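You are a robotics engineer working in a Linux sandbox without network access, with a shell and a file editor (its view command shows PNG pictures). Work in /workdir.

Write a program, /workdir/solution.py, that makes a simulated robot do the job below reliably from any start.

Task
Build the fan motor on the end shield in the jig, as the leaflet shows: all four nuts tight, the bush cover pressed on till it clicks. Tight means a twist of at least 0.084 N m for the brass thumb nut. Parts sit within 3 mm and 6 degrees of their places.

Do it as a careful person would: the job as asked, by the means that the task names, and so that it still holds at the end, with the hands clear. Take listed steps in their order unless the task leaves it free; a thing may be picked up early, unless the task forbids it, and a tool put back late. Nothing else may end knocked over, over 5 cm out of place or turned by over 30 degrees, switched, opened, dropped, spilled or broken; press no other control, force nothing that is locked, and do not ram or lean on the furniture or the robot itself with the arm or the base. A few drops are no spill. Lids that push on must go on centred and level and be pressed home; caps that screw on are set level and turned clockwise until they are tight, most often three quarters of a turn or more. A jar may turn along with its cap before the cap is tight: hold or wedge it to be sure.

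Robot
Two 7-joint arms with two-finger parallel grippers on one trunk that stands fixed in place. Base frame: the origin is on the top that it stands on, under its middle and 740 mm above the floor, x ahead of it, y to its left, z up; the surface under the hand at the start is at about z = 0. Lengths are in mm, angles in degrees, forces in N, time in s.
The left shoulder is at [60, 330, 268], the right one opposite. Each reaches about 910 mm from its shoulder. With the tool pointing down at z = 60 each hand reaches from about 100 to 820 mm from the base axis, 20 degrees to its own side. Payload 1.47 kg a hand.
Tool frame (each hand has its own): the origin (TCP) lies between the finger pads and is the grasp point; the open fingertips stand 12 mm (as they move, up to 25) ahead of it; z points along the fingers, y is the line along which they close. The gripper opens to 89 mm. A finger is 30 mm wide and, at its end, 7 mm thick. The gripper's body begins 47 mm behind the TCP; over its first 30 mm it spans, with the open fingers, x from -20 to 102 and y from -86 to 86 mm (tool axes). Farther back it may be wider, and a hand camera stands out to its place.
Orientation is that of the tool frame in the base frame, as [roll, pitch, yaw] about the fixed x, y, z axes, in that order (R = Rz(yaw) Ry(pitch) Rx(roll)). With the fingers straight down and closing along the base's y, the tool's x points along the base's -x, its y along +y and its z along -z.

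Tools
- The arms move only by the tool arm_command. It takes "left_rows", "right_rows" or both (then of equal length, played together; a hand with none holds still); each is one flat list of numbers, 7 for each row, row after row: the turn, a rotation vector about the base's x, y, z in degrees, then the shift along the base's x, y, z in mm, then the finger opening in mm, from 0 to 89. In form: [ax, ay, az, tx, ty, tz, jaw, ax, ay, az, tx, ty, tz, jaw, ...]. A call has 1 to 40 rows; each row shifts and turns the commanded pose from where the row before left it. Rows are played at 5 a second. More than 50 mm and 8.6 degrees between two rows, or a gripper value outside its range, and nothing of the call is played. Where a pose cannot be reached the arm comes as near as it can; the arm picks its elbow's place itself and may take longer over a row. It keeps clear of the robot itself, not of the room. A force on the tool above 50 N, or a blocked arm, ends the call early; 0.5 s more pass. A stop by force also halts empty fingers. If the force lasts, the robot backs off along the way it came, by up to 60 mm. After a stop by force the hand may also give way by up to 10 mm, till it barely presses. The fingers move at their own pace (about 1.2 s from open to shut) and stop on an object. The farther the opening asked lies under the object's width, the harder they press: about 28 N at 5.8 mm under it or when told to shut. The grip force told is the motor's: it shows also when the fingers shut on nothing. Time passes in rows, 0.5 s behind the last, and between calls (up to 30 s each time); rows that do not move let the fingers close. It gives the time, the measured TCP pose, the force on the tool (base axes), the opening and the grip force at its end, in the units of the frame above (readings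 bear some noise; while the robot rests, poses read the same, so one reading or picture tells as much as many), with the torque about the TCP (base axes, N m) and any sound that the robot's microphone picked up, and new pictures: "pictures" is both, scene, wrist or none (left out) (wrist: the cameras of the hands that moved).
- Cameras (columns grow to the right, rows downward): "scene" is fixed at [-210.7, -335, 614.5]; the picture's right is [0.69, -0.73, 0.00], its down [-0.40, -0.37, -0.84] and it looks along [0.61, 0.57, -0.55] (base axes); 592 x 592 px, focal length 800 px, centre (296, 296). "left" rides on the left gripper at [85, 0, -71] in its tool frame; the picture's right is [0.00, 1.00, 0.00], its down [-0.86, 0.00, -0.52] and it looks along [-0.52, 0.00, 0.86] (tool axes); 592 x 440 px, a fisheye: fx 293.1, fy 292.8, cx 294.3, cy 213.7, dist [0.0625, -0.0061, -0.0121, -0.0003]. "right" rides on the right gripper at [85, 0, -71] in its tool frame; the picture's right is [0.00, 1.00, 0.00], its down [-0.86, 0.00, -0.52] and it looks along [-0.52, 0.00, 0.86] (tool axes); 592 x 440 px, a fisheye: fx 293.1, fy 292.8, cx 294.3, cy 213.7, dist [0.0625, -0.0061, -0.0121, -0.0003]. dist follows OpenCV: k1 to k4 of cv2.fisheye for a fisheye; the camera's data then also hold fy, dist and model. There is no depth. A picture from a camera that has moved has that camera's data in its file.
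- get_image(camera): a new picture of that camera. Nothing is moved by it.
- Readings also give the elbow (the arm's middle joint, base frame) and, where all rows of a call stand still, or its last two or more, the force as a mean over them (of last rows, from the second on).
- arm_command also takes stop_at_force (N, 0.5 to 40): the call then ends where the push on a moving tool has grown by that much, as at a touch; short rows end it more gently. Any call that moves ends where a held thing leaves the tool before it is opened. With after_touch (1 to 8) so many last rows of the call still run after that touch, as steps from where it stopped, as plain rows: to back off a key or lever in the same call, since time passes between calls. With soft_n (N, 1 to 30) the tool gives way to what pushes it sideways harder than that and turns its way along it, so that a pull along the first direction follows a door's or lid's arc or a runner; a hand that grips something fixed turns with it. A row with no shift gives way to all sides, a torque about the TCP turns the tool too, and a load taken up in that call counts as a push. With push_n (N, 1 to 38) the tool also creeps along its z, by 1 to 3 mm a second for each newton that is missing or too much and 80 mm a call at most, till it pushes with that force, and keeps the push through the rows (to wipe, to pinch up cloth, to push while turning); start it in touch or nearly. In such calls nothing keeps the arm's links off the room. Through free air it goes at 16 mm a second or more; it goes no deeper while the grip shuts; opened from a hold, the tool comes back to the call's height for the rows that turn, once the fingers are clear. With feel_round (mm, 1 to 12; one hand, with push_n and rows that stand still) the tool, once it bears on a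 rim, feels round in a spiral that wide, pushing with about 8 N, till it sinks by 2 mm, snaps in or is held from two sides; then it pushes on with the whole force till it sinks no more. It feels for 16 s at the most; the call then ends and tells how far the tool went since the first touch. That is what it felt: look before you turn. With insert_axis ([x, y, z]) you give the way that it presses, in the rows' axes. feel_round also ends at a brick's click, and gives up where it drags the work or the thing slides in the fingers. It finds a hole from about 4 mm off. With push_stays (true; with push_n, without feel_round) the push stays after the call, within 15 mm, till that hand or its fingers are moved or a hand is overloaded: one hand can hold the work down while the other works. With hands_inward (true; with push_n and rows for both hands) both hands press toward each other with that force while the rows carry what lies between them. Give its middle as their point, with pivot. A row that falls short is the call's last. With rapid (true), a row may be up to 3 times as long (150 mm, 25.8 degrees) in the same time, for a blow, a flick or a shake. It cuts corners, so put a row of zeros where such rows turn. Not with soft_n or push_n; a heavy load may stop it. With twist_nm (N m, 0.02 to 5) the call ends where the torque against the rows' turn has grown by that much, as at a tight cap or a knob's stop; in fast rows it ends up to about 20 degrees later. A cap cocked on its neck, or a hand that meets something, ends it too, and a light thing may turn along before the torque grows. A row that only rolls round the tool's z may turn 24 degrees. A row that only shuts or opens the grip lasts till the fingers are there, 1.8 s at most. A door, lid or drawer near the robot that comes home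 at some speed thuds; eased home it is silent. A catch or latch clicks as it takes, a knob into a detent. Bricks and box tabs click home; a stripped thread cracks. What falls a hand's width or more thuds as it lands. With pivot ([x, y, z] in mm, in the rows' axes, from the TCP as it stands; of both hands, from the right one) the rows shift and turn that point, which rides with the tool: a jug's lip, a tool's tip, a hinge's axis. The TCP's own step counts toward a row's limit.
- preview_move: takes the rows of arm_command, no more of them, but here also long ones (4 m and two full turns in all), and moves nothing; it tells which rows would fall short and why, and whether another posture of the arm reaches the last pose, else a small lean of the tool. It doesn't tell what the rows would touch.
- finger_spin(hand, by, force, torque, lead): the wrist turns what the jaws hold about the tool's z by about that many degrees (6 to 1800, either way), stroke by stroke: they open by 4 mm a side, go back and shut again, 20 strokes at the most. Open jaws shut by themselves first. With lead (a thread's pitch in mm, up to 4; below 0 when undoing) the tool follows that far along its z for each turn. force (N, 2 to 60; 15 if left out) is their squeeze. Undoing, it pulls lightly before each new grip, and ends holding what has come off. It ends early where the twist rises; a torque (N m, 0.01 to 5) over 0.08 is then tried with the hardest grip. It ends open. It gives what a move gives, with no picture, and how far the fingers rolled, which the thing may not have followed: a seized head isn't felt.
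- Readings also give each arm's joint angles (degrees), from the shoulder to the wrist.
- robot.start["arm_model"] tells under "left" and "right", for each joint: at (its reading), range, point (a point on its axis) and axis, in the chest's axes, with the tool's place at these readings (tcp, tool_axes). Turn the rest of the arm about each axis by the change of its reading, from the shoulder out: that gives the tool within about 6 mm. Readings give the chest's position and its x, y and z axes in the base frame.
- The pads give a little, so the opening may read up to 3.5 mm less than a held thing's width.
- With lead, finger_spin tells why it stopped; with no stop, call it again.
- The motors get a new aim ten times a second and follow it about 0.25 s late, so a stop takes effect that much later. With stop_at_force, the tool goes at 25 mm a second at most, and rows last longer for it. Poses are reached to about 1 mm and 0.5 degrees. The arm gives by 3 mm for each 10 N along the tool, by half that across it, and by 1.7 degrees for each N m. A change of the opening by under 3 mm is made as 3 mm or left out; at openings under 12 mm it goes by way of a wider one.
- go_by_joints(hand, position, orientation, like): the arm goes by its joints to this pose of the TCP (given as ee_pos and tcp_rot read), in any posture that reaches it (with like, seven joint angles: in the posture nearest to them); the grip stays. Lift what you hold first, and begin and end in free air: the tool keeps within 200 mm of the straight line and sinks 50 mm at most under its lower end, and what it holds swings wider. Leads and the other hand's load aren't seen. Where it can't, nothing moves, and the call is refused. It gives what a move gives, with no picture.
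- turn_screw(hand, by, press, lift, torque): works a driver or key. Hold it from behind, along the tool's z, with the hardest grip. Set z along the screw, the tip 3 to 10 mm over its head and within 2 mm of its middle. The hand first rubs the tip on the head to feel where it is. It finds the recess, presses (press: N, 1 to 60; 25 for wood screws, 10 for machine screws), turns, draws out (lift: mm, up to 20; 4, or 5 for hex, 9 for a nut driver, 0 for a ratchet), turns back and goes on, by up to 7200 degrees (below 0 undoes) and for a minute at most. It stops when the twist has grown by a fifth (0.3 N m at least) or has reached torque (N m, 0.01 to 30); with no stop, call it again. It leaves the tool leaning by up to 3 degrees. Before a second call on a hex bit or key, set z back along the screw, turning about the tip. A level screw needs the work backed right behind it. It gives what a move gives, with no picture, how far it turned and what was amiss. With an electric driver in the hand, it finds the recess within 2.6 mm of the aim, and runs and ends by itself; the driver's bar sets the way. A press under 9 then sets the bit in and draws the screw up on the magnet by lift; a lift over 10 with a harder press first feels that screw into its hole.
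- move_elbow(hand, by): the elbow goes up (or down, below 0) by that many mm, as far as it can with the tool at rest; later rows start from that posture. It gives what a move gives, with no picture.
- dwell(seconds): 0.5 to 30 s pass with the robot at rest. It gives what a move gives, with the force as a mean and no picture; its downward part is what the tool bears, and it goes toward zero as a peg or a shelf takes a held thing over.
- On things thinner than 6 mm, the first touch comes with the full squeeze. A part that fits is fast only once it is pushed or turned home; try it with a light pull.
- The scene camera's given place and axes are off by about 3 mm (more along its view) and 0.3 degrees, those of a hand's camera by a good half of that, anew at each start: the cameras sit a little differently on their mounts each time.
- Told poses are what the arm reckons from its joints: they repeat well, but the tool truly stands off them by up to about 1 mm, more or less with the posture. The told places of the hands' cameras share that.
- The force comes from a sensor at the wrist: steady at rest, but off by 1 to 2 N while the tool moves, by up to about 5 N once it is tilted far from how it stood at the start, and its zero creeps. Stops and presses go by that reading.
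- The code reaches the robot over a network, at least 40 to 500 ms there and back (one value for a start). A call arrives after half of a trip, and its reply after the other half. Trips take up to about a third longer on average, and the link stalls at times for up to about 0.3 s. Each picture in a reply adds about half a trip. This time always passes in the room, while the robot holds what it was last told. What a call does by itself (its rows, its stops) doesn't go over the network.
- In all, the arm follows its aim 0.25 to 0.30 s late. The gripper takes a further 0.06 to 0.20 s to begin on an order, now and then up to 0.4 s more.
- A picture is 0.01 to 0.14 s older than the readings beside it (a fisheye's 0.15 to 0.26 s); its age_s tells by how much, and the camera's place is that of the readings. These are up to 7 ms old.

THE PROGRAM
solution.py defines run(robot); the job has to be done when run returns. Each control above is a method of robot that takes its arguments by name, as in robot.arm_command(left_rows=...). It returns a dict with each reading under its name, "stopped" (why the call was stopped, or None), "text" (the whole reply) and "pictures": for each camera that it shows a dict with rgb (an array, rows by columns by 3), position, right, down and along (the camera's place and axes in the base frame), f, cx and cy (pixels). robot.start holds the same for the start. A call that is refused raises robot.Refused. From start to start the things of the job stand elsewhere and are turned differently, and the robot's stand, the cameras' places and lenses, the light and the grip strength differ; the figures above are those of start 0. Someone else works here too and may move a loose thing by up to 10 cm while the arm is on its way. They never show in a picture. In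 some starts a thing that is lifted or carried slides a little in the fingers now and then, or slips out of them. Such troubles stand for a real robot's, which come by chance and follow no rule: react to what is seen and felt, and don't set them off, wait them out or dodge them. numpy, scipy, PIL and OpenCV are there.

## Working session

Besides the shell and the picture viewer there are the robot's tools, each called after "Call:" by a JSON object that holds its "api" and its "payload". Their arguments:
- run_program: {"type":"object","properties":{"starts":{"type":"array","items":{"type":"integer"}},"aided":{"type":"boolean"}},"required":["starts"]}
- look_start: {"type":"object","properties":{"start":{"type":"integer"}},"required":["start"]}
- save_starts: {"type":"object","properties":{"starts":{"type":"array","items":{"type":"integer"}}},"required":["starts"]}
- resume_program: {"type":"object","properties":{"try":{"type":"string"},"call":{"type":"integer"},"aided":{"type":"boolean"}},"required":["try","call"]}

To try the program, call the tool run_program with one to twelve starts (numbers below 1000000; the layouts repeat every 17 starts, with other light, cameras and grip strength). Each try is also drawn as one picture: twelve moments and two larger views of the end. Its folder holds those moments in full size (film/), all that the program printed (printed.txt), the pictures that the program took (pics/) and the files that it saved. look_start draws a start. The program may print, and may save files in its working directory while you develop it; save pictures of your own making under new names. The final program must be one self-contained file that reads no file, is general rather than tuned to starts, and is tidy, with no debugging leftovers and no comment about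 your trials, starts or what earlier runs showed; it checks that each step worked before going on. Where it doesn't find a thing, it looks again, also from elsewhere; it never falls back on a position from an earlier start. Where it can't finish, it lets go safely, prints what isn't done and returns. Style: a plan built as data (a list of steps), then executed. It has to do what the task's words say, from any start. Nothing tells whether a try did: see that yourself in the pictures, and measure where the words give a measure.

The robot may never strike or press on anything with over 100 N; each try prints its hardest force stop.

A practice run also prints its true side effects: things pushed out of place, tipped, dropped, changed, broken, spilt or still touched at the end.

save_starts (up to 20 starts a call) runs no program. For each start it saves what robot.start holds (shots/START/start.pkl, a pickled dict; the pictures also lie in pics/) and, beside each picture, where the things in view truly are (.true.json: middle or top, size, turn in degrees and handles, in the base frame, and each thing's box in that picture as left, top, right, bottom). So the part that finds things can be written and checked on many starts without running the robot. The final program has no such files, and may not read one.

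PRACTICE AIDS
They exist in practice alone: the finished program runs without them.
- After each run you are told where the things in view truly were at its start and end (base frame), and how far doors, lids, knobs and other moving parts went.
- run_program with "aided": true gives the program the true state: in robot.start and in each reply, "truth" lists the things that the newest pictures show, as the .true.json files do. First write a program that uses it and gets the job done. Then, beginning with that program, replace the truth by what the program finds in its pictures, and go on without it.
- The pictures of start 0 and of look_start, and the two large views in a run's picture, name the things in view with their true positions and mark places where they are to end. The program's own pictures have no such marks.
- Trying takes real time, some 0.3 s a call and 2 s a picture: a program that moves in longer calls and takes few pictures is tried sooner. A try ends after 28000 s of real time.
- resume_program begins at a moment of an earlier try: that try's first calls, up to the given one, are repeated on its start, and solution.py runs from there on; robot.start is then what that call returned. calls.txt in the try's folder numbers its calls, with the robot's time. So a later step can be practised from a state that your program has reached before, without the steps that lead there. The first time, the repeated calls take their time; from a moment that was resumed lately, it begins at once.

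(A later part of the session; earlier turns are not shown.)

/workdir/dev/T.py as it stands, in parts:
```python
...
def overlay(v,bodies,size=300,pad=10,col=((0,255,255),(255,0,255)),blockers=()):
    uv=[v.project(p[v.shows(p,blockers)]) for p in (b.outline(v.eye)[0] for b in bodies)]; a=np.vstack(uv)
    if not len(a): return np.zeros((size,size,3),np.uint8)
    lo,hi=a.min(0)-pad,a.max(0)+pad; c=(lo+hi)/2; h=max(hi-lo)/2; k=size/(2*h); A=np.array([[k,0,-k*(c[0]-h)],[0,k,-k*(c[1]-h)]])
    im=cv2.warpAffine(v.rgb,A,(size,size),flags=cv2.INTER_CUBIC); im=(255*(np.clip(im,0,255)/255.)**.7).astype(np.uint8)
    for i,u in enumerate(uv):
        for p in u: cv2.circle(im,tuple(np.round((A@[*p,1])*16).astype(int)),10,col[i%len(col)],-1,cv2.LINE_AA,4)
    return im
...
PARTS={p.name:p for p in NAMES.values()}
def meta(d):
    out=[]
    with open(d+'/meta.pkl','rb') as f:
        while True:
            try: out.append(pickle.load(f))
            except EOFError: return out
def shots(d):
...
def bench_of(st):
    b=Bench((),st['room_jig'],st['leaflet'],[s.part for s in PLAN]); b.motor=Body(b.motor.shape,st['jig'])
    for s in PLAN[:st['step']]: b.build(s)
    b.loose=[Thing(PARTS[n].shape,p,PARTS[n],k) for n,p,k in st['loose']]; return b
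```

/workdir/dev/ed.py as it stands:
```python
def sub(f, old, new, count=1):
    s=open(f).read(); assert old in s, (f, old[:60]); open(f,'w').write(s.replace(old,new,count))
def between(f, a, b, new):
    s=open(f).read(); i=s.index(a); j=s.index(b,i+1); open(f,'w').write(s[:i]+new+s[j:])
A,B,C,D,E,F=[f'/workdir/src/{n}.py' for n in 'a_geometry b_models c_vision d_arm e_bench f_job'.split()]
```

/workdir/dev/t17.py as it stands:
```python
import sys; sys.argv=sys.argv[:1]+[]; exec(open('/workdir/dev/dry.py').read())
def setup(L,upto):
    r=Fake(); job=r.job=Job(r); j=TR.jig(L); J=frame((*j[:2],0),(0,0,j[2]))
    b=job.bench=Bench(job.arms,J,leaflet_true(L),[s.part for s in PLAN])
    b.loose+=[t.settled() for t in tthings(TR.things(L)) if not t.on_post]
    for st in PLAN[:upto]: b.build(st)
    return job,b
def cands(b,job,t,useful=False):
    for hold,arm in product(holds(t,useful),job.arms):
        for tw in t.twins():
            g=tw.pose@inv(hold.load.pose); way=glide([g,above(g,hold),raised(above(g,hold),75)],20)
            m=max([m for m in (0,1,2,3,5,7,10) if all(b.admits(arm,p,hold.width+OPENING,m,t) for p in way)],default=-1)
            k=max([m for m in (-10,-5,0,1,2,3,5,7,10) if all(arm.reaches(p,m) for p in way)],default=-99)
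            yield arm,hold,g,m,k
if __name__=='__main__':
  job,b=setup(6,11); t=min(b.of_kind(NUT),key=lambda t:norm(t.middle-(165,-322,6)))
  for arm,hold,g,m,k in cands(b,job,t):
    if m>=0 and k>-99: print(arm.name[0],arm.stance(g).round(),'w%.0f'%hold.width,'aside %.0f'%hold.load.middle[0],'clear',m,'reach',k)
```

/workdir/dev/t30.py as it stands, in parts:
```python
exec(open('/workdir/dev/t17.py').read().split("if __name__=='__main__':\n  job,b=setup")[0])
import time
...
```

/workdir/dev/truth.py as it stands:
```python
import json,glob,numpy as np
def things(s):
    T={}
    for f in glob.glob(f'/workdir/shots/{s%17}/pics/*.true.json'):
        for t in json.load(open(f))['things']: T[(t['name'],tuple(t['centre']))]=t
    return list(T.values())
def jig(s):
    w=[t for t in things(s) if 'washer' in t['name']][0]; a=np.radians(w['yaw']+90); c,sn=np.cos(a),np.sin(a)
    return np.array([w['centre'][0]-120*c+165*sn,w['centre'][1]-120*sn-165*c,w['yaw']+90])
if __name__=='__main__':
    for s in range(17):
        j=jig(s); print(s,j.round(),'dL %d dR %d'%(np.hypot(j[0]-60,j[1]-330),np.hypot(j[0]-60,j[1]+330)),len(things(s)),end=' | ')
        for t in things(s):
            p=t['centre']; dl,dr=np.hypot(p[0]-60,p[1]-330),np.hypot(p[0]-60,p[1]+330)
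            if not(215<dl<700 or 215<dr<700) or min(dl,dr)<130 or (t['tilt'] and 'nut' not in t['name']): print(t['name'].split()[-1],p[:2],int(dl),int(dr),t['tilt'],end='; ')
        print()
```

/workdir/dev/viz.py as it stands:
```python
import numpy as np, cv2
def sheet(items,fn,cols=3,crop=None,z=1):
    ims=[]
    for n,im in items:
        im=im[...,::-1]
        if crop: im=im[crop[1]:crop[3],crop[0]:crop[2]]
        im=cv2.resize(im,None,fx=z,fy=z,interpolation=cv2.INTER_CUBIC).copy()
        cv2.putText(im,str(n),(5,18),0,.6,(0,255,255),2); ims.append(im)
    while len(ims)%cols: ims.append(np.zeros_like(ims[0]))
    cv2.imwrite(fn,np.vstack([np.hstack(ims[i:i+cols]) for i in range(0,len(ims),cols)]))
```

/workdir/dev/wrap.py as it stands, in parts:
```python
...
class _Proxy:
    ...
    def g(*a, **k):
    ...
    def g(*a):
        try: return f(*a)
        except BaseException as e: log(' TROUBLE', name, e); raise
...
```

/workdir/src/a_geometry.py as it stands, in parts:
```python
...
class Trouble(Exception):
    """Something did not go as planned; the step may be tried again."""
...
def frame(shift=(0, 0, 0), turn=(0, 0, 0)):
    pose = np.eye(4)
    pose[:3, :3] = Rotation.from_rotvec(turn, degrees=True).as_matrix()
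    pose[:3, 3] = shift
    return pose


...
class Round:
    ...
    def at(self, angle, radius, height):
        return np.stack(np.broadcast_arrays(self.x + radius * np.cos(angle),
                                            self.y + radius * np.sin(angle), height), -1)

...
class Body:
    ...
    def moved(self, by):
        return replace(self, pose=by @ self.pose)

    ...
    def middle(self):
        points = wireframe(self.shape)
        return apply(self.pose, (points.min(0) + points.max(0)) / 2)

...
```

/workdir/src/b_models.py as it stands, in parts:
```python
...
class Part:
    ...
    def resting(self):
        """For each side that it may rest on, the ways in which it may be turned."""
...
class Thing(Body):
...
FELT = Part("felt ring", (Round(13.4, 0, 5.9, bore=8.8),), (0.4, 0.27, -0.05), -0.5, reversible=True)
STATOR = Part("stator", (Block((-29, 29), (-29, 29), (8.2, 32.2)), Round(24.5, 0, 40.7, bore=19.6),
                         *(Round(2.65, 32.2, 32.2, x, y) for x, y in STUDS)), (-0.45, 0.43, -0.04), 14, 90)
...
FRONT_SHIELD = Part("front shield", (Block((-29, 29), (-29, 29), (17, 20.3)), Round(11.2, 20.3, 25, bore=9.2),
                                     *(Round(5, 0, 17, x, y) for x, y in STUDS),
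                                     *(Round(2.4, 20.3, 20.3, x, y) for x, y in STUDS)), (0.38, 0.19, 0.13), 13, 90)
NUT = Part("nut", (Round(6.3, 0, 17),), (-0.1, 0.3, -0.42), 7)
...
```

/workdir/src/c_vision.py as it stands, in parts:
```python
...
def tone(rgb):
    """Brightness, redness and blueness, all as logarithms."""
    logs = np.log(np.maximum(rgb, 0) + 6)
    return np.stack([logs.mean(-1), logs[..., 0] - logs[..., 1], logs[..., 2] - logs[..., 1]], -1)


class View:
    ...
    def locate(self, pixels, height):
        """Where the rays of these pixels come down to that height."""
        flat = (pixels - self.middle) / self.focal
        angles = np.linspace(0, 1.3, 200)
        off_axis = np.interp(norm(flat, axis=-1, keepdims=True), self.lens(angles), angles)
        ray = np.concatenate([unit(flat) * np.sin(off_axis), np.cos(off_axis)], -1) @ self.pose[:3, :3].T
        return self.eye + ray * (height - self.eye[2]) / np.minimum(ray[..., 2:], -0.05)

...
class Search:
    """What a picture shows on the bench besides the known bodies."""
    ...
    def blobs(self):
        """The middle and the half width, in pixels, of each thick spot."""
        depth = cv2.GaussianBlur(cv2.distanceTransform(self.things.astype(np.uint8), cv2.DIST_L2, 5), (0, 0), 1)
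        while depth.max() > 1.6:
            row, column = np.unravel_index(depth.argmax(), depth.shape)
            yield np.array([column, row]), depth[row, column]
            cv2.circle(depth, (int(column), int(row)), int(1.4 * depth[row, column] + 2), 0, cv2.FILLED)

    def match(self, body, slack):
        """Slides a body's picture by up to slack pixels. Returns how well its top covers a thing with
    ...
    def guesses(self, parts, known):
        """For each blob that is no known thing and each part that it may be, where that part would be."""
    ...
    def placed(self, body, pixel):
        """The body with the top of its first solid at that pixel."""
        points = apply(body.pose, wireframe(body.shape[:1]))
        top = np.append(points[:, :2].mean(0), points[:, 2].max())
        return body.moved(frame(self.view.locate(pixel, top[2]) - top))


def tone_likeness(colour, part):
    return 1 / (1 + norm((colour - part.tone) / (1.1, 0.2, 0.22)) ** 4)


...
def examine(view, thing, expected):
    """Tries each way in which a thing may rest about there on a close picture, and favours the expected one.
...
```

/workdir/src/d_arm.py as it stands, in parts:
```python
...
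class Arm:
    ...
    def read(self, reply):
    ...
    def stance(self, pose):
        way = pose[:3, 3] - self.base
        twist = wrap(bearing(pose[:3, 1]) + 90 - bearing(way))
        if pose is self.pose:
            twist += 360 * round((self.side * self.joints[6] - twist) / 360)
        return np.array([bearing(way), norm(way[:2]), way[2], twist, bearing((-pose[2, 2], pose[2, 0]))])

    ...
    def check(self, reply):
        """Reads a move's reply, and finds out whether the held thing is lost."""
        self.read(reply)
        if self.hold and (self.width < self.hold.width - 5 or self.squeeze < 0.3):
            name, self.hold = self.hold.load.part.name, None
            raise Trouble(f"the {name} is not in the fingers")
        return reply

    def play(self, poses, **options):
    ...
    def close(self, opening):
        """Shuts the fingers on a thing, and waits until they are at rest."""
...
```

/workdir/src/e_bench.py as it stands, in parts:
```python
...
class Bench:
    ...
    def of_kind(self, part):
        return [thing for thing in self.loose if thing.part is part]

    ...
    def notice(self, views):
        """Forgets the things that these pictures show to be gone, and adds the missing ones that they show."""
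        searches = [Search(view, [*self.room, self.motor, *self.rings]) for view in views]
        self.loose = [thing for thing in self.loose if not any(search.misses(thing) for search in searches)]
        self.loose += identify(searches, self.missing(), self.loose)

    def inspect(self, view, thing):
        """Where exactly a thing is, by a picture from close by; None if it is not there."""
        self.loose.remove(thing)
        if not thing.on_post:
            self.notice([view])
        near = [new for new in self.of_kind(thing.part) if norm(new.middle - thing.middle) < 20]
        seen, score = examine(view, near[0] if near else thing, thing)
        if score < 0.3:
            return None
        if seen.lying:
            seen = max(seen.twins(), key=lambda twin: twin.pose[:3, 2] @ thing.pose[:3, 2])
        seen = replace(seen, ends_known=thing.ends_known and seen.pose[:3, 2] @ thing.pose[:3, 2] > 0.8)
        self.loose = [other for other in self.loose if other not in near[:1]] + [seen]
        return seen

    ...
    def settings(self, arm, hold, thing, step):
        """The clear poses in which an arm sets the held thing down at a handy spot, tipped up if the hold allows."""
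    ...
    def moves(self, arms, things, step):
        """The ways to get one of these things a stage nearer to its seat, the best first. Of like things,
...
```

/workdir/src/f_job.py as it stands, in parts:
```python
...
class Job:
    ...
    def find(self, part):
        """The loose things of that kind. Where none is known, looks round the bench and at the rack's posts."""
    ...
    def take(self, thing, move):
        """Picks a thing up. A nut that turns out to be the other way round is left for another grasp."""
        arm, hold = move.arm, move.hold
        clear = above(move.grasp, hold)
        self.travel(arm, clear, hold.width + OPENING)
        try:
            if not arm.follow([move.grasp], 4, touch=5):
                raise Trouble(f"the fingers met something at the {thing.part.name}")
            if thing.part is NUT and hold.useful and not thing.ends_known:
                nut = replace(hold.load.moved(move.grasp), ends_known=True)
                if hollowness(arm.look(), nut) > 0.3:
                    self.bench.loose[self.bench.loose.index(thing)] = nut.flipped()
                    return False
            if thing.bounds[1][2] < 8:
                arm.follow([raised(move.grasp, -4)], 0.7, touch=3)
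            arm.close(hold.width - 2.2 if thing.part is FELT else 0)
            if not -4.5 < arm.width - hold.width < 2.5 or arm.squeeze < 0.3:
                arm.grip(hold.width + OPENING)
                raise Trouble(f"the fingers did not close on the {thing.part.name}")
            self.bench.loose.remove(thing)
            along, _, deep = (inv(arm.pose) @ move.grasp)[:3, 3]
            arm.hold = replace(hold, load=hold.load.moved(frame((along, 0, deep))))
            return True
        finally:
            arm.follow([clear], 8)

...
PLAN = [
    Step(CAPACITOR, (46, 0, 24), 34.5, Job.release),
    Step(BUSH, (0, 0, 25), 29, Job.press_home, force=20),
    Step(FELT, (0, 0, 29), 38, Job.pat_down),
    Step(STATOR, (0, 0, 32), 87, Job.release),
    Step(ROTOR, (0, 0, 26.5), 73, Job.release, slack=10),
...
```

```bash
cd /workdir; export OMP_NUM_THREADS=1; grep -H 'INSPECT' runs/020_*/log.txt runs/022_*/log.txt runs/017_*/log.txt | grep -v 'INSPECT \(felt\|washer\)' | grep 'score 0\.[1-4]' | sed -E 's/runs.//; s/.log.txt: INSPECT//' | cut -c1-210; sed -n 60,100p dev/T.py
```

```text
020_start117 nut@[289.4 -29.2   6.3] ax[0.45, 0.89, 0.0] yaw63 -> nut@[289.5 -27.9   6.3] ax[0.52, 0.85, 0.0] yaw59 score 0.49 TRUE [288.0, -29.0, 7.0] yaw 63.0 tilt 90 z [0.0, 13.0]
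020_start86 nut@[406.4 533.4   8.5] ax[-0.0, 0.0, 1.0] yaw90 -> nut@[405.7 529.8   8.5] ax[0.0, 0.0, 1.0] yaw90 score 0.45 TRUE [406.0, 530.0, 9.0] yaw 46.0 tilt 0 z [0.0, 17.0]
022_start207 bush@[175.1 231.3   6.4] ax[0.0, 0.0, 1.0] yaw-0 -> None score 0.14 
022_start211 nut@[443.7 215.5   6.3] ax[0.31, 0.95, 0.0] yaw162 -> None score 0.12 
022_start211 nut@[ 199.1 -177.4    6.3] ax[-0.48, -0.88, -0.0] yaw112 -> nut@[ 207.7 -180.     8.5] ax[0.0, 0.0, 1.0] yaw0 score 0.47 
022_start214 rotor@[388.6  -7.   49.2] ax[0.0, 0.0, 1.0] yaw0 -> None score 0.14 
022_start217 stator@[504.8 303.1  20.3] ax[0.0, 0.0, 1.0] yaw6 -> None score 0.16 
022_start220 nut@[395.4 -28.5   6.3] ax[-0.89, -0.46, 0.0] yaw-153 -> nut@[398.4 -26.9   6.3] ax[-0.92, -0.4, 0.0] yaw-157 score 0.47 
017_start56 nut@[119.6  28.8   6.3] ax[-0.78, -0.63, 0.0] yaw-141 -> nut@[119.5  30.5   6.3] ax[-0.87, -0.5, 0.0] yaw-150 score 0.44 TRUE [120.0, 31.0, 7.0] yaw -150.0 tilt 90 z [0.0, 13.0]
017_start6 nut@[ 466.5 -162.4    8.5] ax[-0.0, 0.0, 1.0] yaw112 -> nut@[ 466.6 -167.2    8.5] ax[-0.0, 0.0, 1.0] yaw112 score 0.49 TRUE [468.0, -166.0, 9.0] yaw -58.0 tilt 0 z [0.0, 17.0]
017_start64 nut@[ 344.4 -156.7    6.3] ax[-0.51, 0.86, 0.0] yaw121 -> nut@[ 345.2 -153.2    6.3] ax[0.83, 0.56, 0.0] yaw34 score 0.42 TRUE [345.0, -154.0, 7.0] yaw 127.0 tilt 90 z [-2.0, 16.0]
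017_start64 nut@[141.9  54.2   6.3] ax[-0.26, 0.97, -0.0] yaw-162 -> None score 0.11 TRUE [142.0, 54.0, 7.0] yaw 16.0 tilt 90 z [-2.0, 15.0]
017_start64 nut@[143.4  53.4   6.3] ax[0.51, -0.86, 0.0] yaw-59 -> None score 0.25 TRUE [142.0, 54.0, 7.0] yaw 16.0 tilt 90 z [-2.0, 15.0]
017_start64 nut@[142.4  53.4   8.5] ax[0.0, 0.0, 1.0] yaw-0 -> None score 0.22 TRUE [142.0, 54.0, 7.0] yaw 16.0 tilt 90 z [-2.0, 15.0]
017_start64 nut@[142.1  54.4   6.3] ax[-0.27, 0.96, 0.0] yaw106 -> None score 0.11 TRUE [142.0, 54.0, 7.0] yaw 16.0 tilt 90 z [-2.0, 15.0]
017_start64 nut@[143.2  53.8   6.3] ax[0.51, -0.86, 0.0] yaw-59 -> None score 0.27 TRUE [142.0, 54.0, 7.0] yaw 16.0 tilt 90 z [-2.0, 15.0]
017_start64 nut@[141.5  54.1   6.3] ax[-0.31, 0.95, 0.0] yaw108 -> None score 0.11 TRUE [142.0, 54.0, 7.0] yaw 16.0 tilt 90 z [-2.0, 15.0]
017_start64 nut@[144.6  51.9   8.5] ax[0.0, 0.0, 1.0] yaw0 -> None score 0.20 TRUE [142.0, 54.0, 7.0] yaw 16.0 tilt 90 z [-2.0, 15.0]
017_start64 nut@[143.8  54.    6.3] ax[0.5, -0.86, 0.0] yaw-60 -> nut@[141.9  52.8   6.3] ax[0.25, -0.97, 0.0] yaw-75 score 0.32 TRUE [142.0, 54.0, 7.0] yaw 16.0 tilt 90 z [-2.0, 15.0]
017_start65 nut@[205.7 198.5   6.3] ax[-0.16, 0.99, 0.0] yaw99 -> nut@[204.8 198.5   6.3] ax[-0.25, 0.97, 0.0] yaw104 score 0.41 TRUE [206.0, 197.0, 7.0] yaw 99.0 tilt 90 z [0.0, 13.0]
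017_start70 front shield@[108.1   8.5  12.5] ax[0.0, 0.0, 1.0] yaw52 -> None score 0.18 TRUE [128.0, -57.0, 13.0] yaw 43.0 tilt 0 z [0.0, 25.0]
017_start77 rotor@[366.4 295.   15.2] ax[-0.83, 0.56, 0.0] yaw146 -> rotor@[366.4 297.6  15.2] ax[-0.8, 0.6, 0.0] yaw143 score 0.40 TRUE [404.0, 268.0, 15.0] yaw 53.0 tilt 90 z [-3.0, 34.0]
017_start77 rotor@[ 448.6 -234.1   49.2] ax[0.0, -0.0, 1.0] yaw103 -> None score 0.20 TRUE [453.0, -252.0, 16.0] yaw 7.0 tilt 90 z [-3.0, 34.0]
017_start77 rotor@[ 456.6 -284.8   15.2] ax[0.07, -1.0, 0.0] yaw-86 -> None score 0.27 TRUE [453.0, -252.0, 16.0] yaw 7.0 tilt 90 z [-3.0, 34.0]
017_start77 front shield@[212.5 -57.5  12.5] ax[0.0, 0.0, 1.0] yaw-6 -> None score 0.11 TRUE [259.0, -86.0, 13.0] yaw -89.0 tilt 0 z [0.0, 25.0]
017_start77 nut@[457.9 -44.3   6.3] ax[-0.93, -0.37, 0.0] yaw-159 -> nut@[458.2 -44.5   6.3] ax[-0.93, -0.38, 0.0] yaw-158 score 0.46 TRUE [457.0, -45.0, 7.0] yaw 23.0 tilt 90 z [0.0, 13.0]
017_start79 nut@[281.3  51.9   6.3] ax[0.98, 0.21, 0.0] yaw12 -> nut@[282.3  52.1   6.3] ax[0.95, 0.31, 0.0] yaw18 score 0.45 TRUE [283.0, 53.0, 7.0] yaw -169.0 tilt 90 z [0.0, 13.0]
017_start79 nut@[156.3  99.3   8.5] ax[0.0, -0.0, 1.0] yaw-12 -> nut@[163.6  95.3   6.3] ax[0.94, -0.34, 0.0] yaw-20 score 0.40 TRUE [164.0, 96.0, 7.0] yaw -111.0 tilt 90 z [0.0, 14.0]
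017_start79 nut@[462.7 259.6   6.3] ax[0.98, -0.17, -0.0] yaw80 -> nut@[461.9 259.2   6.3] ax[0.98, -0.18, -0.0] yaw79 score 0.48 TRUE [463.0, 259.0, 7.0] yaw -100.0 tilt 90 z [-1.0, 14.0]
017_start84 nut@[124.7  65.1   6.3] ax[-0.96, 0.29, 0.0] yaw163 -> nut@[125.8  65.1   6.3] ax[-0.95, 0.3, 0.0] yaw163 score 0.39 TRUE [125.0, 65.0, 7.0] yaw -16.0 tilt 90 z [0.0, 13.0]
import hashlib
PARTS={p.name:p for p in NAMES.values()}
def meta(d):
    out=[]
    with open(d+'/meta.pkl','rb') as f:
        while True:
            try: out.append(pickle.load(f))
            except EOFError: return out
def shots(d):
    ims={}
    for f in glob.glob(d+'/pics/*.png'):
        im=np.ascontiguousarray(cv2.imread(f)[...,::-1]); ims[hashlib.md5(im.tobytes()).hexdigest()]=im
    out=[]
    for m in meta(d):
        if m['kind']=='shot' and m['md5'] in ims:
            m['cam']['rgb']=ims[m['md5']]; m['view']=View(m['cam'],m['tool'],m['w'],m['mount']); out.append(m)
    return out
def bench_of(st):
    b=Bench((),st['room_jig'],st['leaflet'],[s.part for s in PLAN]); b.motor=Body(b.motor.shape,st['jig'])
    for s in PLAN[:st['step']]: b.build(s)
    b.loose=[Thing(PARTS[n].shape,p,PARTS[n],k) for n,p,k in st['loose']]; return b
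```

```bash
cd /workdir/dev; export OMP_NUM_THREADS=1; cat > t32.py <<'E'
exec(open('/workdir/dev/T.py').read())
S=shots('/workdir/runs/022_start211'); ims=[]
for m in S:
    if m['n'] in (636,644,662,667):
        v=m['view']; b=bench_of(m['state']); t=min(b.of_kind(NUT),key=lambda t:norm(t.middle-(205,-180,6)))
        up=Thing(NUT.shape,frame((207.7,-180,0)),NUT)
        ims+= [overlay(v,[t,up],pad=25)]
        if m['n']==636:
            s=Search(v,[*b.room,b.motor]); print([(g.middle,g.pose[:3,2],round(sh,2)) for g,sh in s.guesses([NUT],[])])
            ims+=[cv2.resize(m['cam']['rgb'],(404,300))]
cv2.imwrite('/tmp/a.png',np.hstack(ims)[...,::-1])
E
python3 t32.py; grep -n -B32 'INSPECT nut@\[ 199.1' ../runs/022_start211/log.txt | head -24 | cut -c1-200
```

```text
[]
526-  . 596 1251s l 7r j20 [275.7 187.2 169.8] F [ 0.2 -0.1  0. ] w 20.2 0.2 e-49/220
527-  . 597 1252s l move_elbow by=200 [275.9 187.3 169.6] F [ 0.4  0.2 -0.5] w 20.2 0.0 e-44/187 left hand out of reach, approached as far as the arm can: row 1
528-  . 599 1257s l go_by_joints [276.  187.4 173.4] F [ 0.2  0.1 -0.2] w 20.2 0.2 e2/-6
529-  . 600 1261s l 14r j20 stop_at=4 [276.3 187.2 119.1] F [ 0.2  0.3 -0.2] w 20.2 0.0 e2/-6
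530-  . 601 1330s l finger_spin by=1800 lead=0.7 torque=0.12 [276.3 187.3 116.4] F [0.3 0.4 0. ] w 20.9 0.0 e-12/33 fingers rolled: 1013.0 strokes: 8 stopped: the twist at the wrist rose to the torque
531-  . 602 1332s l 7r j21 [275.9 187.3 170.6] F [ 0.2  0.2 -0.1] w 20.9 0.0 e-10/37
532-STEP 11 nut call 602 t 1332 real 2546
533-  . 605 1334s l 1r j29 [275.9 187.4 170.5] F [ 0.   0.  -0.1] w 28.8 0.0 e-10/37
534-  . 607 1336s l go_by_joints [303.8  64.9 152.5] F [ 0.3 -0.2 -0.1] w 28.8 0.1 e0/-0
535-  . 608 1338s l go_by_joints [282.9 -74.5 134.5] F [ 0.  -0.1 -0.2] w 28.8 0.1 e2/1
536-  . 609 1340s l go_by_joints [ 206.2 -212.7  116.2] F [ 0.   0.1 -0.3] w 28.8 0.0 e2/1
537-  . 610 1342s l 2r j29 [ 207.  -213.1   66.7] F [ 0.3 -0.1 -0.3] w 28.8 0.0 e3/1
538-  . 611 1343s l 2r j29 picture=wrist [ 207.2 -212.8   66.8] F [ 0.3  0.  -0.1] w 28.8 0.0 e3/1
539- INSPECT nut@[ 196.7 -215.3    6.3] ax[0.18, -0.98, 0.0] yaw-80 -> nut@[ 198.2 -215.5    6.3] ax[0.13, -0.99, 0.0] yaw-82 score 0.59 
540- TAKE l SHIFT nut@[ 198.2 -215.5    6.3] ax[0.13, -0.99, 0.0] yaw-82 [-75. 563.  29.  83. -10.] > [-74. 528.  29.  45. -10.]
541-  . 615 1346s l 1r j29 [ 208.4 -214.3   66.7] F [ 0.1  0.  -0.2] w 28.8 0.1 e3/3
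542-  . 616 1348s l 10r j29 stop_at=5 [ 201.4 -214.3   28.5] F [ 0.4  0.2 -0.3] w 28.8 0.0 e4/3
543-  . 617 1350s l 1r j0 [ 201.6 -214.4   28.9] F [ 0.3  0.2 -0.1] w 16.9 27.3 e3/3
544-  . 618 1351s l 3r j0 [ 201.6 -214.4   28.9] F [ 0.1  0.1 -0.1] w 16.9 28.3 e3/3
545-  . 619 1354s l 5r j0 [ 207.6 -213.9   66.3] F [ 0.2  0.1 -0.4] w 16.9 28.1 e3/3
546-  . 621 1356s l go_by_joints [ 202.  -178.1   59.8] F [ 0.   0.1 -0.6] w 16.9 28.4 e-0/-3
547-  . 622 1357s l 5r j0 stop_at=4 [ 202.3 -179.3   36.7] F [ 0.2  0.  -0.6] w 16.9 27.8 e0/-2
548-  . 623 1361s l 16r j0 stop_at=2 [ 202.3 -178.9   28.6] F [0.1 0.  0.1] w 16.9 27.7 e0/-2 TOUCH
549-  . 624 1362s l 1r j29 [ 202.3 -178.8   28.5] F [-0.1  0.  -0.5] w 29.2 0.0 e0/-2
```

View /tmp/a.png

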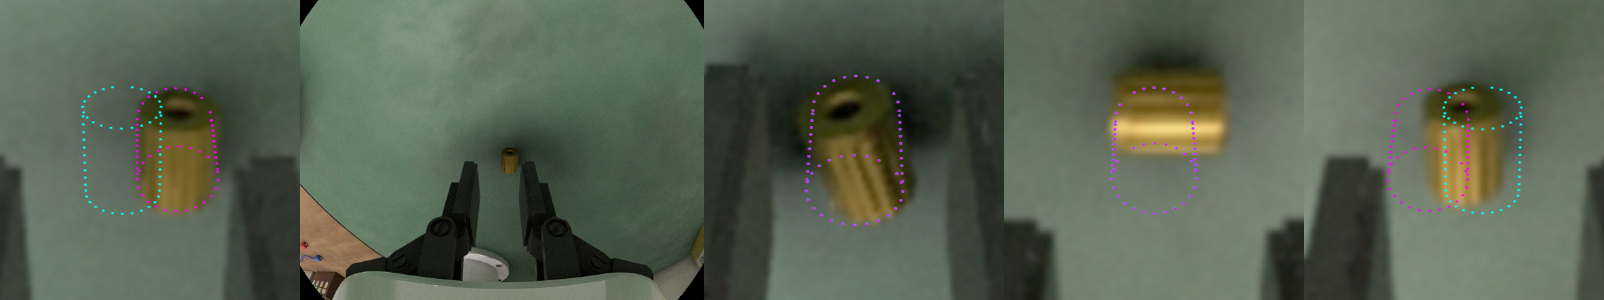

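```bash
cd /workdir/dev; export OMP_NUM_THREADS=1; cat > t32.py <<'E'
exec(open('/workdir/dev/T.py').read())
S=shots('/workdir/runs/022_start211'); ims=[]
for m in S:
    if m['n'] in (636,662,667):
        v=m['view']; b=bench_of(m['state']); t=min(b.of_kind(NUT),key=lambda t:norm(t.middle-(205,-180,6)))
        s=Search(v,[*b.room,b.motor]); print('mat',s.mat)
        for pixel,hw in s.blobs():
            patch = cv2.getRectSubPix(v.rgb, (int(1.5 * hw) + 1,) * 2, pixel.astype(float)); colour = tone(patch.mean((0, 1))) - s.mat
            print(pixel,hw,hw * norm(v.locate(pixel, 15) - v.eye) / v.focal[0],colour,tone_likeness(colour,NUT))
            for ways in NUT.resting():
                print([np.round(s.match(s.placed(th,pixel),2+int(hw/2))[::2][0],2) for th in ways], s.match(s.placed(ways[0],pixel),2+int(hw/2))[2])
        a,sc=examine(v,t,t); print(a.middle,a.pose[:3,2],sc); a,sc=examine(v,a,t); print(a.middle,a.pose[:3,2],sc)
        ims.append(np.dstack([s.things*255,s.ground*128,s.ground*0]).astype(np.uint8))
cv2.imwrite('/tmp/a.png',np.hstack(ims)[...,::-1])
E
python3 t32.py | sed 's/np.float[0-9]*//g' | cut -c1-250
```

```text
mat [ 4.71 -0.19 -0.18]
[306 227] 9.501494 4.762612463757043 [-1.13  0.33 -0.82] 0.05189641559813615
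[(0.66)] [-1.    0.34 -0.8 ]
[(0.59), (0.61), (0.59), (0.54), (0.43), (0.38), (0.41), (0.56), (0.59), (0.58), (0.6), (0.6), (0.57), (0.44), (0.38), (0.42), (0.6), (0.63)] [-1.02  0.29 -0.65]
[304 245] 8.766633 4.59008629560114 [-0.64  0.41 -0.75] 0.11700358476450311
[(0.81)] [-0.65  0.38 -0.68]
[(0.39), (0.46), (0.63), (0.78), (0.72), (0.57), (0.48), (0.49), (0.45), (0.41), (0.46), (0.63), (0.78), (0.74), (0.52), (0.49), (0.52), (0.47)] [-0.63  0.37 -0.64]
[318 217] 3.6468954 1.7926754375430807 [-1.12 -0.03 -0.14] 0.036480723109588574
[(0.34)] [-1.21  0.13 -0.4 ]
[(0.21), (0.22), (0.2), (0.12), (0.12), (0.13), (0.13), (0.18), (0.19), (0.21), (0.25), (0.22), (0.13), (0.13), (0.13), (0.12), (0.18), (0.17)] [-1.23  0.13 -0.44]
[325 218] 3.2767656 1.617768265212055 [-0.99 -0.05 -0.08] 0.025744069812044995
[(0.31)] [-1.12  0.07 -0.3 ]
[(0.14), (0.17), (0.14), (0.1), (0.07), (0.06), (0.09), (0.11), (0.11), (0.16), (0.2), (0.16), (0.11), (0.07), (0.06), (0.08), (0.11), (0.1)] [-1.17  0.12 -0.38]
[ 207.74 -179.99    8.5 ] [0. 0. 1.] 0.4749598011193953
[ 206.72 -182.13    6.3 ] [-0.48 -0.87  0.  ] 0.8299273043439793
mat [ 4.47 -0.16 -0.21]
[301 205] 15.913236 8.065601389422104 [-0.24  0.39 -0.7 ] 0.23674981489299582
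[(0.71)] [-0.03  0.36 -0.55]
[(0.74), (0.71), (0.8), (0.72), (0.72), (0.72), (0.71), (0.67), (0.73), (0.74), (0.71), (0.8), (0.73), (0.72), (0.71), (0.72), (0.69), (0.73)] [-0.35  0.35 -0.58]
[ 52 252] 10.410187 8.608277142888118 [0.38 0.21 0.08] 0.03134277738944159
[(0.88)] [0.59 0.21 0.1 ]
[(0.73), (0.66), (0.69), (0.75), (0.77), (0.75), (0.69), (0.73), (0.75), (0.72), (0.69), (0.68), (0.8), (0.77), (0.74), (0.7), (0.73), (0.76)] [0.56 0.21 0.1 ]
[ 53 399] 2.5202928 5.479767960526146 [-0.33  0.4  -0.38] 0.9032509389624932
[(1.0)] [-0.03  0.3  -0.21]
[(0.91), (0.88), (0.86), (0.91), (0.97), (0.95), (0.88), (0.84), (0.86), (0.91), (0.84), (0.85), (0.91), (0.97), (0.95), (0.9), (0.85), (0.89)] [-0.07  0.3  -0.22]
[300 173] 2.3419766 1.124474379124064 [-0.49 -0.07 -0.1 ] 0.030085632855662053
[(0.09)] [-0.49 -0.07 -0.1 ]
[(0.05), (0.06), (0.06), (0.06), (0.05), (0.02), (-0.0), (-0.01), (0.01), (0.03), (0.06), (0.07), (0.06), (0.06), (0.03), (0.02), (0.02), (0.03)] [-0.5  -0.07 -0.1 ]
[ 67 246] 1.7776695 1.3717631723446633 [-0.06  0.13  0.03] 0.038812637135630754
[(0.24)] [-0.14  0.14  0.01]
[(0.05), (0.07), (0.1), (0.14), (0.12), (0.05), (0.02), (0.0), (0.04), (0.04), (0.05), (0.08), (0.14), (0.11), (0.04), (0.02), (0.01), (0.01)] [-0.21  0.14 -0.01]
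[ 207.28 -182.43    6.3 ] [-0.71 -0.7   0.  ] 0.47248335592227786
[ 210.03 -185.18    6.3 ] [0.71 0.7  0.  ] 0.6056611768855444
mat [ 4.58 -0.16 -0.21]
[292 234] 12.956355 6.74094659438907 [-0.41  0.39 -0.7 ] 0.2098363873611902
[(0.87)] [-0.2   0.4  -0.62]
[(0.57), (0.74), (0.99), (0.8), (0.65), (0.54), (0.56), (0.58), (0.59), (0.59), (0.75), (0.98), (0.79), (0.64), (0.55), (0.57), (0.58), (0.58)] [-0.51  0.36 -0.63]
[  8 223] 2.9135206 2.517252835542551 [-0.99 -0.02 -0.12] 0.03681043368493045
[(0.48)] [-0.96 -0.02 -0.1 ]
[(0.31), (0.3), (0.3), (0.31), (0.32), (0.3), (0.28), (0.28), (0.34), (0.31), (0.31), (0.31), (0.31), (0.31), (0.29), (0.27), (0.27), (0.32)] [-0.95 -0.02 -0.1 ]
[291 254] 1.998106 1.0945945226903189 [-0.02  0.16 -0.12] 0.15469373248360327
[(0.33)] [-0.07  0.35 -0.47]
[(0.37), (0.4), (0.48), (0.41), (0.38), (0.39), (0.42), (0.41), (0.41), (0.37), (0.38), (0.45), (0.41), (0.36), (0.39), (0.42), (0.42), (0.39)] [-0.18  0.36 -0.5 ]
[ 211.02 -184.68    6.3 ] [-0.7  -0.72  0.  ] 0.8174392127932069
[ 211.02 -184.68    6.3 ] [-0.7  -0.72  0.  ] 0.8174392127932069
```

```bash
cd /workdir/dev; export OMP_NUM_THREADS=1; cat > t33.py <<'E'
exec(open('/workdir/dev/T.py').read())
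for d in sorted(glob.glob('/workdir/runs/02[02]_start*')):
    M=[m for m in meta(d) if m.get('state')]; 
    log=open(d+'/log.txt').read(); import re
    takes=[(np.array([float(x) for x in m.split()])) for m in re.findall(r' TAKE .*?@\[(.*?)\]',log)]
    insp=[(np.array([float(x) for x in m.split()])) for m in re.findall(r' INSPECT .*?@\[(.*?)\]',log)]
    ev=[]; 
    for i,(a,b) in enumerate(pairwise(M)):
        A=[Thing(PARTS[n].shape,p,PARTS[n]) for n,p,k in a['state']['loose']]; B=[Thing(PARTS[n].shape,p,PARTS[n]) for n,p,k in b['state']['loose']]
        for t in A:
            if not any(o.part is t.part and norm((o.middle-t.middle)[:2])<12 for o in B) and not any(norm((q-t.middle)[:2])<12 for q in takes): ev.append(f"gone {t.part.name}@{t.middle[:2].round()} n{a['n']}")
        for t in B:
            if a['kind']=='shot' and a['tag']!='survey' and not any(o.part is t.part and norm((o.middle-t.middle)[:2])<12 for o in A) and a['tag'] in('fetch','find') and b['tag' if 'tag' in b else 'kind'] and not (a['tag']=='fetch' and any(norm((q-t.middle)[:2])<.3 for q in insp) and t.part is NUT and t.upright): pass
    # forgotten things that were later taken at the same place
    for i,(a,b) in enumerate(pairwise(M)):
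        A=[Thing(PARTS[n].shape,p,PARTS[n]) for n,p,k in a['state']['loose']]; B=[Thing(PARTS[n].shape,p,PARTS[n]) for n,p,k in b['state']['loose']]
        for t in A:
            if not any(o.part is t.part and norm((o.middle-t.middle)[:2])<12 for o in B):
                if any(n==t.part.name and norm((Thing(t.shape,p,t.part).middle-t.middle)[:2])<5 for m in M[i+2:] for n,p,k in m['state']['loose']): ev.append(f"BACK {t.part.name}@{t.middle[:2].round()} n{a['n']} {a.get('tag')}")
    print(d.split('/')[-1],'findshots',sum(m.get('tag')=='find' for m in M),re.search(r'missing (.*)',log)[1],ev)
E
python3 t33.py | cut -c1-330
```

```text
020_start100 findshots 0 [] []
020_start101 findshots 0 [] []
020_start105 findshots 0 [] []
020_start108 findshots 0 [] ['BACK nut@[ 470. -166.] n411 take']
020_start117 findshots 0 [] []
020_start86 findshots 3 [] ['BACK nut@[365. -10.] n383 fetch']
020_start88 findshots 0 [] []
020_start91 findshots 0 [] ['BACK nut@[ 467. -165.] n462 take']
020_start92 findshots 0 [] []
020_start96 findshots 9 [] ['BACK rotor@[306. 329.] n192 fetch']
020_start97 findshots 1 [] ['BACK nut@[486. -45.] n162 fetch', 'BACK nut@[438. -31.] n394 fetch']
020_start98 findshots 6 [] ['BACK nut@[375. -81.] n390 fetch']
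022_start205 findshots 1 [] ['BACK front shield@[131.  88.] n298 fetch']
022_start206 findshots 27 [] ['BACK felt ring@[419. 284.] n156 fetch', 'BACK felt ring@[423. 339.] n169 fetch', 'BACK nut@[374. -84.] n419 take', 'BACK nut@[374. -84.] n473 take']
022_start207 findshots 0 [] ['gone bush@[175. 231.] n112']
022_start208 findshots 1 [] ['gone bush@[210. 166.] n92', 'BACK nut@[450. 424.] n468 fetch', 'BACK nut@[450. 424.] n536 fetch', 'BACK nut@[447. 427.] n604 take']
022_start210 findshots 0 [] ['BACK nut@[ 467. -166.] n466 take']
022_start211 findshots 0 [] ['gone nut@[444. 215.] n394']
022_start213 findshots 0 [] ['gone bush@[355. 173.] n155', 'BACK nut@[373. -82.] n450 fetch', 'BACK nut@[394. -69.] n522 take']
022_start214 findshots 1 [] ['gone nut@[357. 120.] n413', 'BACK nut@[296.  -5.] n459 take']
022_start215 findshots 0 [] ['gone nut@[437. 206.] n285']
022_start217 findshots 0 [] ['gone stator@[505. 303.] n169', 'BACK nut@[375. -80.] n461 fetch']
022_start219 findshots 0 [] []
022_start220 findshots 0 [] []
```

```bash
cd /workdir; cp -r src dev/src_022; cat > /tmp/e.py <<'E'
exec(open('/workdir/dev/ed.py').read())
sub(E,'''        near = [new for new in self.of_kind(thing.part) if norm(new.middle - thing.middle) < 20]
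        seen, score = examine(view, near[0] if near else thing, thing)
        if score < 0.3:
            return None
''','''        near = [new for new in self.of_kind(thing.part) if norm((new.middle - thing.middle)[:2]) < 20]
        roughly, _ = examine(view, near[0] if near else thing, thing)
        seen, score = examine(view, roughly, thing)
        if score < (0.5 if thing.on_post else 0.3):
            return None
''')
sub(D,'''        """Reads a move's reply, and finds out whether the held thing is lost."""
        self.read(reply)
        if self.hold and (self.width < self.hold.width - 5 or self.squeeze < 0.3):
            name, self.hold = self.hold.load.part.name, None
            raise Trouble(f"the {name} is not in the fingers")
        return reply
''','''        """Reads a move's reply, and finds out whether the held thing has slipped: out of the fingers,
        or so far down that they have caught a narrower piece of it."""
        self.read(reply)
        if self.hold and (self.width < self.hold.width - 5 or self.squeeze < 0.3):
            load, caught = self.hold.load, self.width > 10 and self.squeeze > 10
            self.hold = replace(self.hold, load=load.moved(frame((0, 0, 15))), width=self.width) if caught else None
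            raise Trouble(f"the {load.part.name} has slipped")
        return reply
''')
E
python3 /tmp/e.py; cd dev; export OMP_NUM_THREADS=1; cat > t34.py <<'E'
exec(open('/workdir/dev/T.py').read())
import re
for d in sorted(glob.glob('/workdir/runs/02[02]_start*'))[int(sys.argv[1])::2]:
    log=open(d+'/log.txt').read().split('\n'); at={}
    for i,l in enumerate(log):
        m=re.match(r' INSPECT (.*?)@\[(.*?)\]',l)
        if m:
            j=i-1
            while 'picture=wrist' not in log[j]: j-=1
            at[int(log[j].split()[1])]=(m[1],np.array([float(x) for x in m[2].split()]),l)
    n=0
    for m in shots(d):
        if m['n'] not in at: continue
        name,mid,l=at[m['n']]; b=bench_of(m['state']); v=m['view']
        t=min(b.of_kind(PARTS[name]),key=lambda t:norm(t.middle-mid)); b.loose.remove(t)
        if not t.on_post: b.notice([v])
        near=[new for new in b.of_kind(t.part) if norm((new.middle-t.middle)[:2])<20]
        a,s1=examine(v,near[0] if near else t,t); c,s2=examine(v,a,t); n+=1
        ang=np.degrees(np.arccos(min(1,abs(a.pose[:3,2]@c.pose[:3,2]))))
        if norm(a.middle-c.middle)>0.8 or ang>5 or s2<0.4: print(d[-12:],m['n'],name,a.middle,a.pose[:3,2],'%.2f'%s1,'->',c.middle,c.pose[:3,2],'%.2f'%s2,l[l.find('TRUE'):][:60] if 'TRUE' in l else '',flush=True)
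    print(d[-12:],n,flush=True)
E
(timeout 560 python3 t34.py 0 > /tmp/o0.txt 2>&1 & timeout 560 python3 t34.py 1 > /tmp/o1.txt 2>&1; wait); cat /tmp/o0.txt /tmp/o1.txt | grep -v '96 .*washer' | cut -c1-200
```

```text
020_start100 14
020_start105 29
020_start117 28
/020_start88 28
/020_start92 32
/020_start97 26
022_start205 27
022_start207 112 bush [181.63 230.13   7.68] [ 0.94 -0.34  0.  ] 0.14 -> [187.09 236.06   7.68] [0.83 0.56 0.  ] 0.28 
022_start207 469 nut [381.95 269.14   6.3 ] [-0.61  0.8   0.  ] 0.61 -> [381.31 268.79   6.3 ] [ 0.52 -0.85  0.  ] 0.60 
022_start207 31
022_start210 26
022_start213 30
022_start215 285 nut [433.27 203.3    6.3 ] [ 0.55 -0.83  0.  ] 0.04 -> [434.25 200.45   6.3 ] [ 0.51 -0.86  0.  ] 0.06 
022_start215 28
022_start219 26
020_start101 27
020_start108 30
/020_start86 30
/020_start91 28
/020_start96 18
/020_start98 26
022_start206 27
022_start208 92 bush [211.17 167.22   6.4 ] [0. 0. 1.] 0.03 -> [213.57 166.49   7.68] [0.18 0.98 0.  ] 0.03 
022_start208 34
022_start211 394 nut [446.37 215.48   6.3 ] [ 0.51 -0.86  0.  ] 0.12 -> [450.91 214.87   6.3 ] [0.45 0.89 0.  ] 0.12 
022_start211 636 nut [ 207.74 -179.99    8.5 ] [0. 0. 1.] 0.47 -> [ 206.72 -182.13    6.3 ] [-0.48 -0.87  0.  ] 0.83 
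022_start211 37
022_start214 264 rotor [378.36 -20.53  15.19] [-0.16  0.99  0.  ] 0.14 -> [381.36 -20.81  15.19] [0.1  0.99 0.  ] 0.15 
022_start214 413 nut [357.18 121.69   6.3 ] [-0.98 -0.19  0.  ] 0.08 -> [357.18 121.69   6.3 ] [-0.98 -0.19  0.  ] 0.08 
022_start214 35
022_start217 169 stator [510.52 300.49  29.  ] [-0.7  -0.71  0.  ] 0.16 -> [516.69 302.26  29.  ] [-1.   -0.08  0.  ] 0.17 
022_start217 29
022_start220 31
```

```bash
cd /workdir; cat > /tmp/e.py <<'E'
exec(open('/workdir/dev/ed.py').read())
sub(E,'''        roughly, _ = examine(view, near[0] if near else thing, thing)
        seen, score = examine(view, roughly, thing)
        if score < (0.5 if thing.on_post else 0.3):
            return None
''','''        roughly, score = examine(view, near[0] if near else thing, thing)
        if score < (0.5 if thing.on_post else 0.3):
            return None
        seen, _ = examine(view, roughly, thing)
''')
sub(F,'''            arm.close(hold.width - 2.2 if thing.part is FELT else 0)
            if not -4.5''','''            arm.close(hold.width - 2.2 if thing.part is FELT else 0)
            self.bench.loose.remove(thing)
            if not -4.5''')
sub(F,'''                raise Trouble(f"the fingers did not close on the {thing.part.name}")
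            self.bench.loose.remove(thing)
''','''                raise Trouble(f"the fingers did not close on the {thing.part.name}")
''')
E
python3 /tmp/e.py; sed -n '/def take/,/def check_load/p' src/f_job.py; cd dev; export OMP_NUM_THREADS=1; cat > t35.py <<'E'
exec(open('/workdir/dev/t17.py').read().split("if __name__=='__main__':\n  job,b=setup")[0])
for L in (10,0,6,4,15):
  for k,P,w in ((3,STATOR,52),(7,FRONT_SHIELD,22)):
    job,b=setup(L,k); t=b.of_kind(P)[0]; th,m=next(b.moves(job.arms,[t],PLAN[k])); h=replace(m.hold,useful=False,width=w,load=m.hold.load.moved(frame((0,0,15))))
    b.loose.remove(t); t0=time.time()
    print(L,P.name,m.arm.name,[m.arm.stance(r).round(1) for r in islice(b.settings(m.arm,h,h.load.moved(m.grasp),PLAN[k]),2)], round(time.time()-t0,2))
E
python3 t35.py
```

```text
    def take(self, thing, move):
        """Picks a thing up. A nut that turns out to be the other way round is left for another grasp."""
        arm, hold = move.arm, move.hold
        clear = above(move.grasp, hold)
        self.travel(arm, clear, hold.width + OPENING)
        try:
            if not arm.follow([move.grasp], 4, touch=5):
                raise Trouble(f"the fingers met something at the {thing.part.name}")
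            if thing.part is NUT and hold.useful and not thing.ends_known:
                nut = replace(hold.load.moved(move.grasp), ends_known=True)
                if hollowness(arm.look(), nut) > 0.3:
                    self.bench.loose[self.bench.loose.index(thing)] = nut.flipped()
                    return False
            if thing.bounds[1][2] < 8:
                arm.follow([raised(move.grasp, -4)], 0.7, touch=3)
            arm.close(hold.width - 2.2 if thing.part is FELT else 0)
            self.bench.loose.remove(thing)
            if not -4.5 < arm.width - hold.width < 2.5 or arm.squeeze < 0.3:
                arm.grip(hold.width + OPENING)
                raise Trouble(f"the fingers did not close on the {thing.part.name}")
            along, _, deep = (inv(arm.pose) @ move.grasp)[:3, 3]
            arm.hold = replace(hold, load=hold.load.moved(frame((along, 0, deep))))
            return True
        finally:
            arm.follow([clear], 8)

    def check_load(self, arm):
10 stator left [array([ 38. , 280. ,  50.2,   0. ,   0. ]), array([ 38. , 280. ,  50.2,  45. ,   0. ])] 0.04
10 front shield left [array([-74. , 400. ,  49.2,   0. ,   0. ]), array([-74. , 400. ,  49.2,  45. ,   0. ])] 0.03
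0 stator left [array([ 54. , 400. ,  50.2,   0. ,   0. ]), array([ 54. , 400. ,  50.2,  45. ,   0. ])] 0.02
0 front shield left [array([-42. , 400. ,  49.2,   0. ,   0. ]), array([-42. , 400. ,  49.2,  45. ,   0. ])] 0.02
6 stator left [array([ 30. , 280. ,  50.2,   0. ,   0. ]), array([ 30. , 280. ,  50.2,  45. ,   0. ])] 0.02
6 front shield left [array([-82. , 440. ,  49.2,  45. ,   0. ]), array([-82. , 440. ,  49.2,  90. ,   0. ])] 0.05
4 stator left [array([ 22. , 480. ,  50.2,   0. ,   0. ]), array([ 22. , 480. ,  50.2,  45. ,   0. ])] 0.03
4 front shield left [array([-71. , 337.9,  40.6,  42. , -30. ]), array([-70. , 308.4,  40.6, 116. , -30. ])] 0.07
15 stator left [array([ 86. , 280.8,  51.9,   0. , -20. ]), array([ 86.1, 280.6,  51.9,  44.9, -20. ])] 0.02
15 front shield left [array([-74. , 360. ,  49.2,   0. ,   0. ]), array([-74. , 360. ,  49.2,  45. ,   0. ])] 0.02
```

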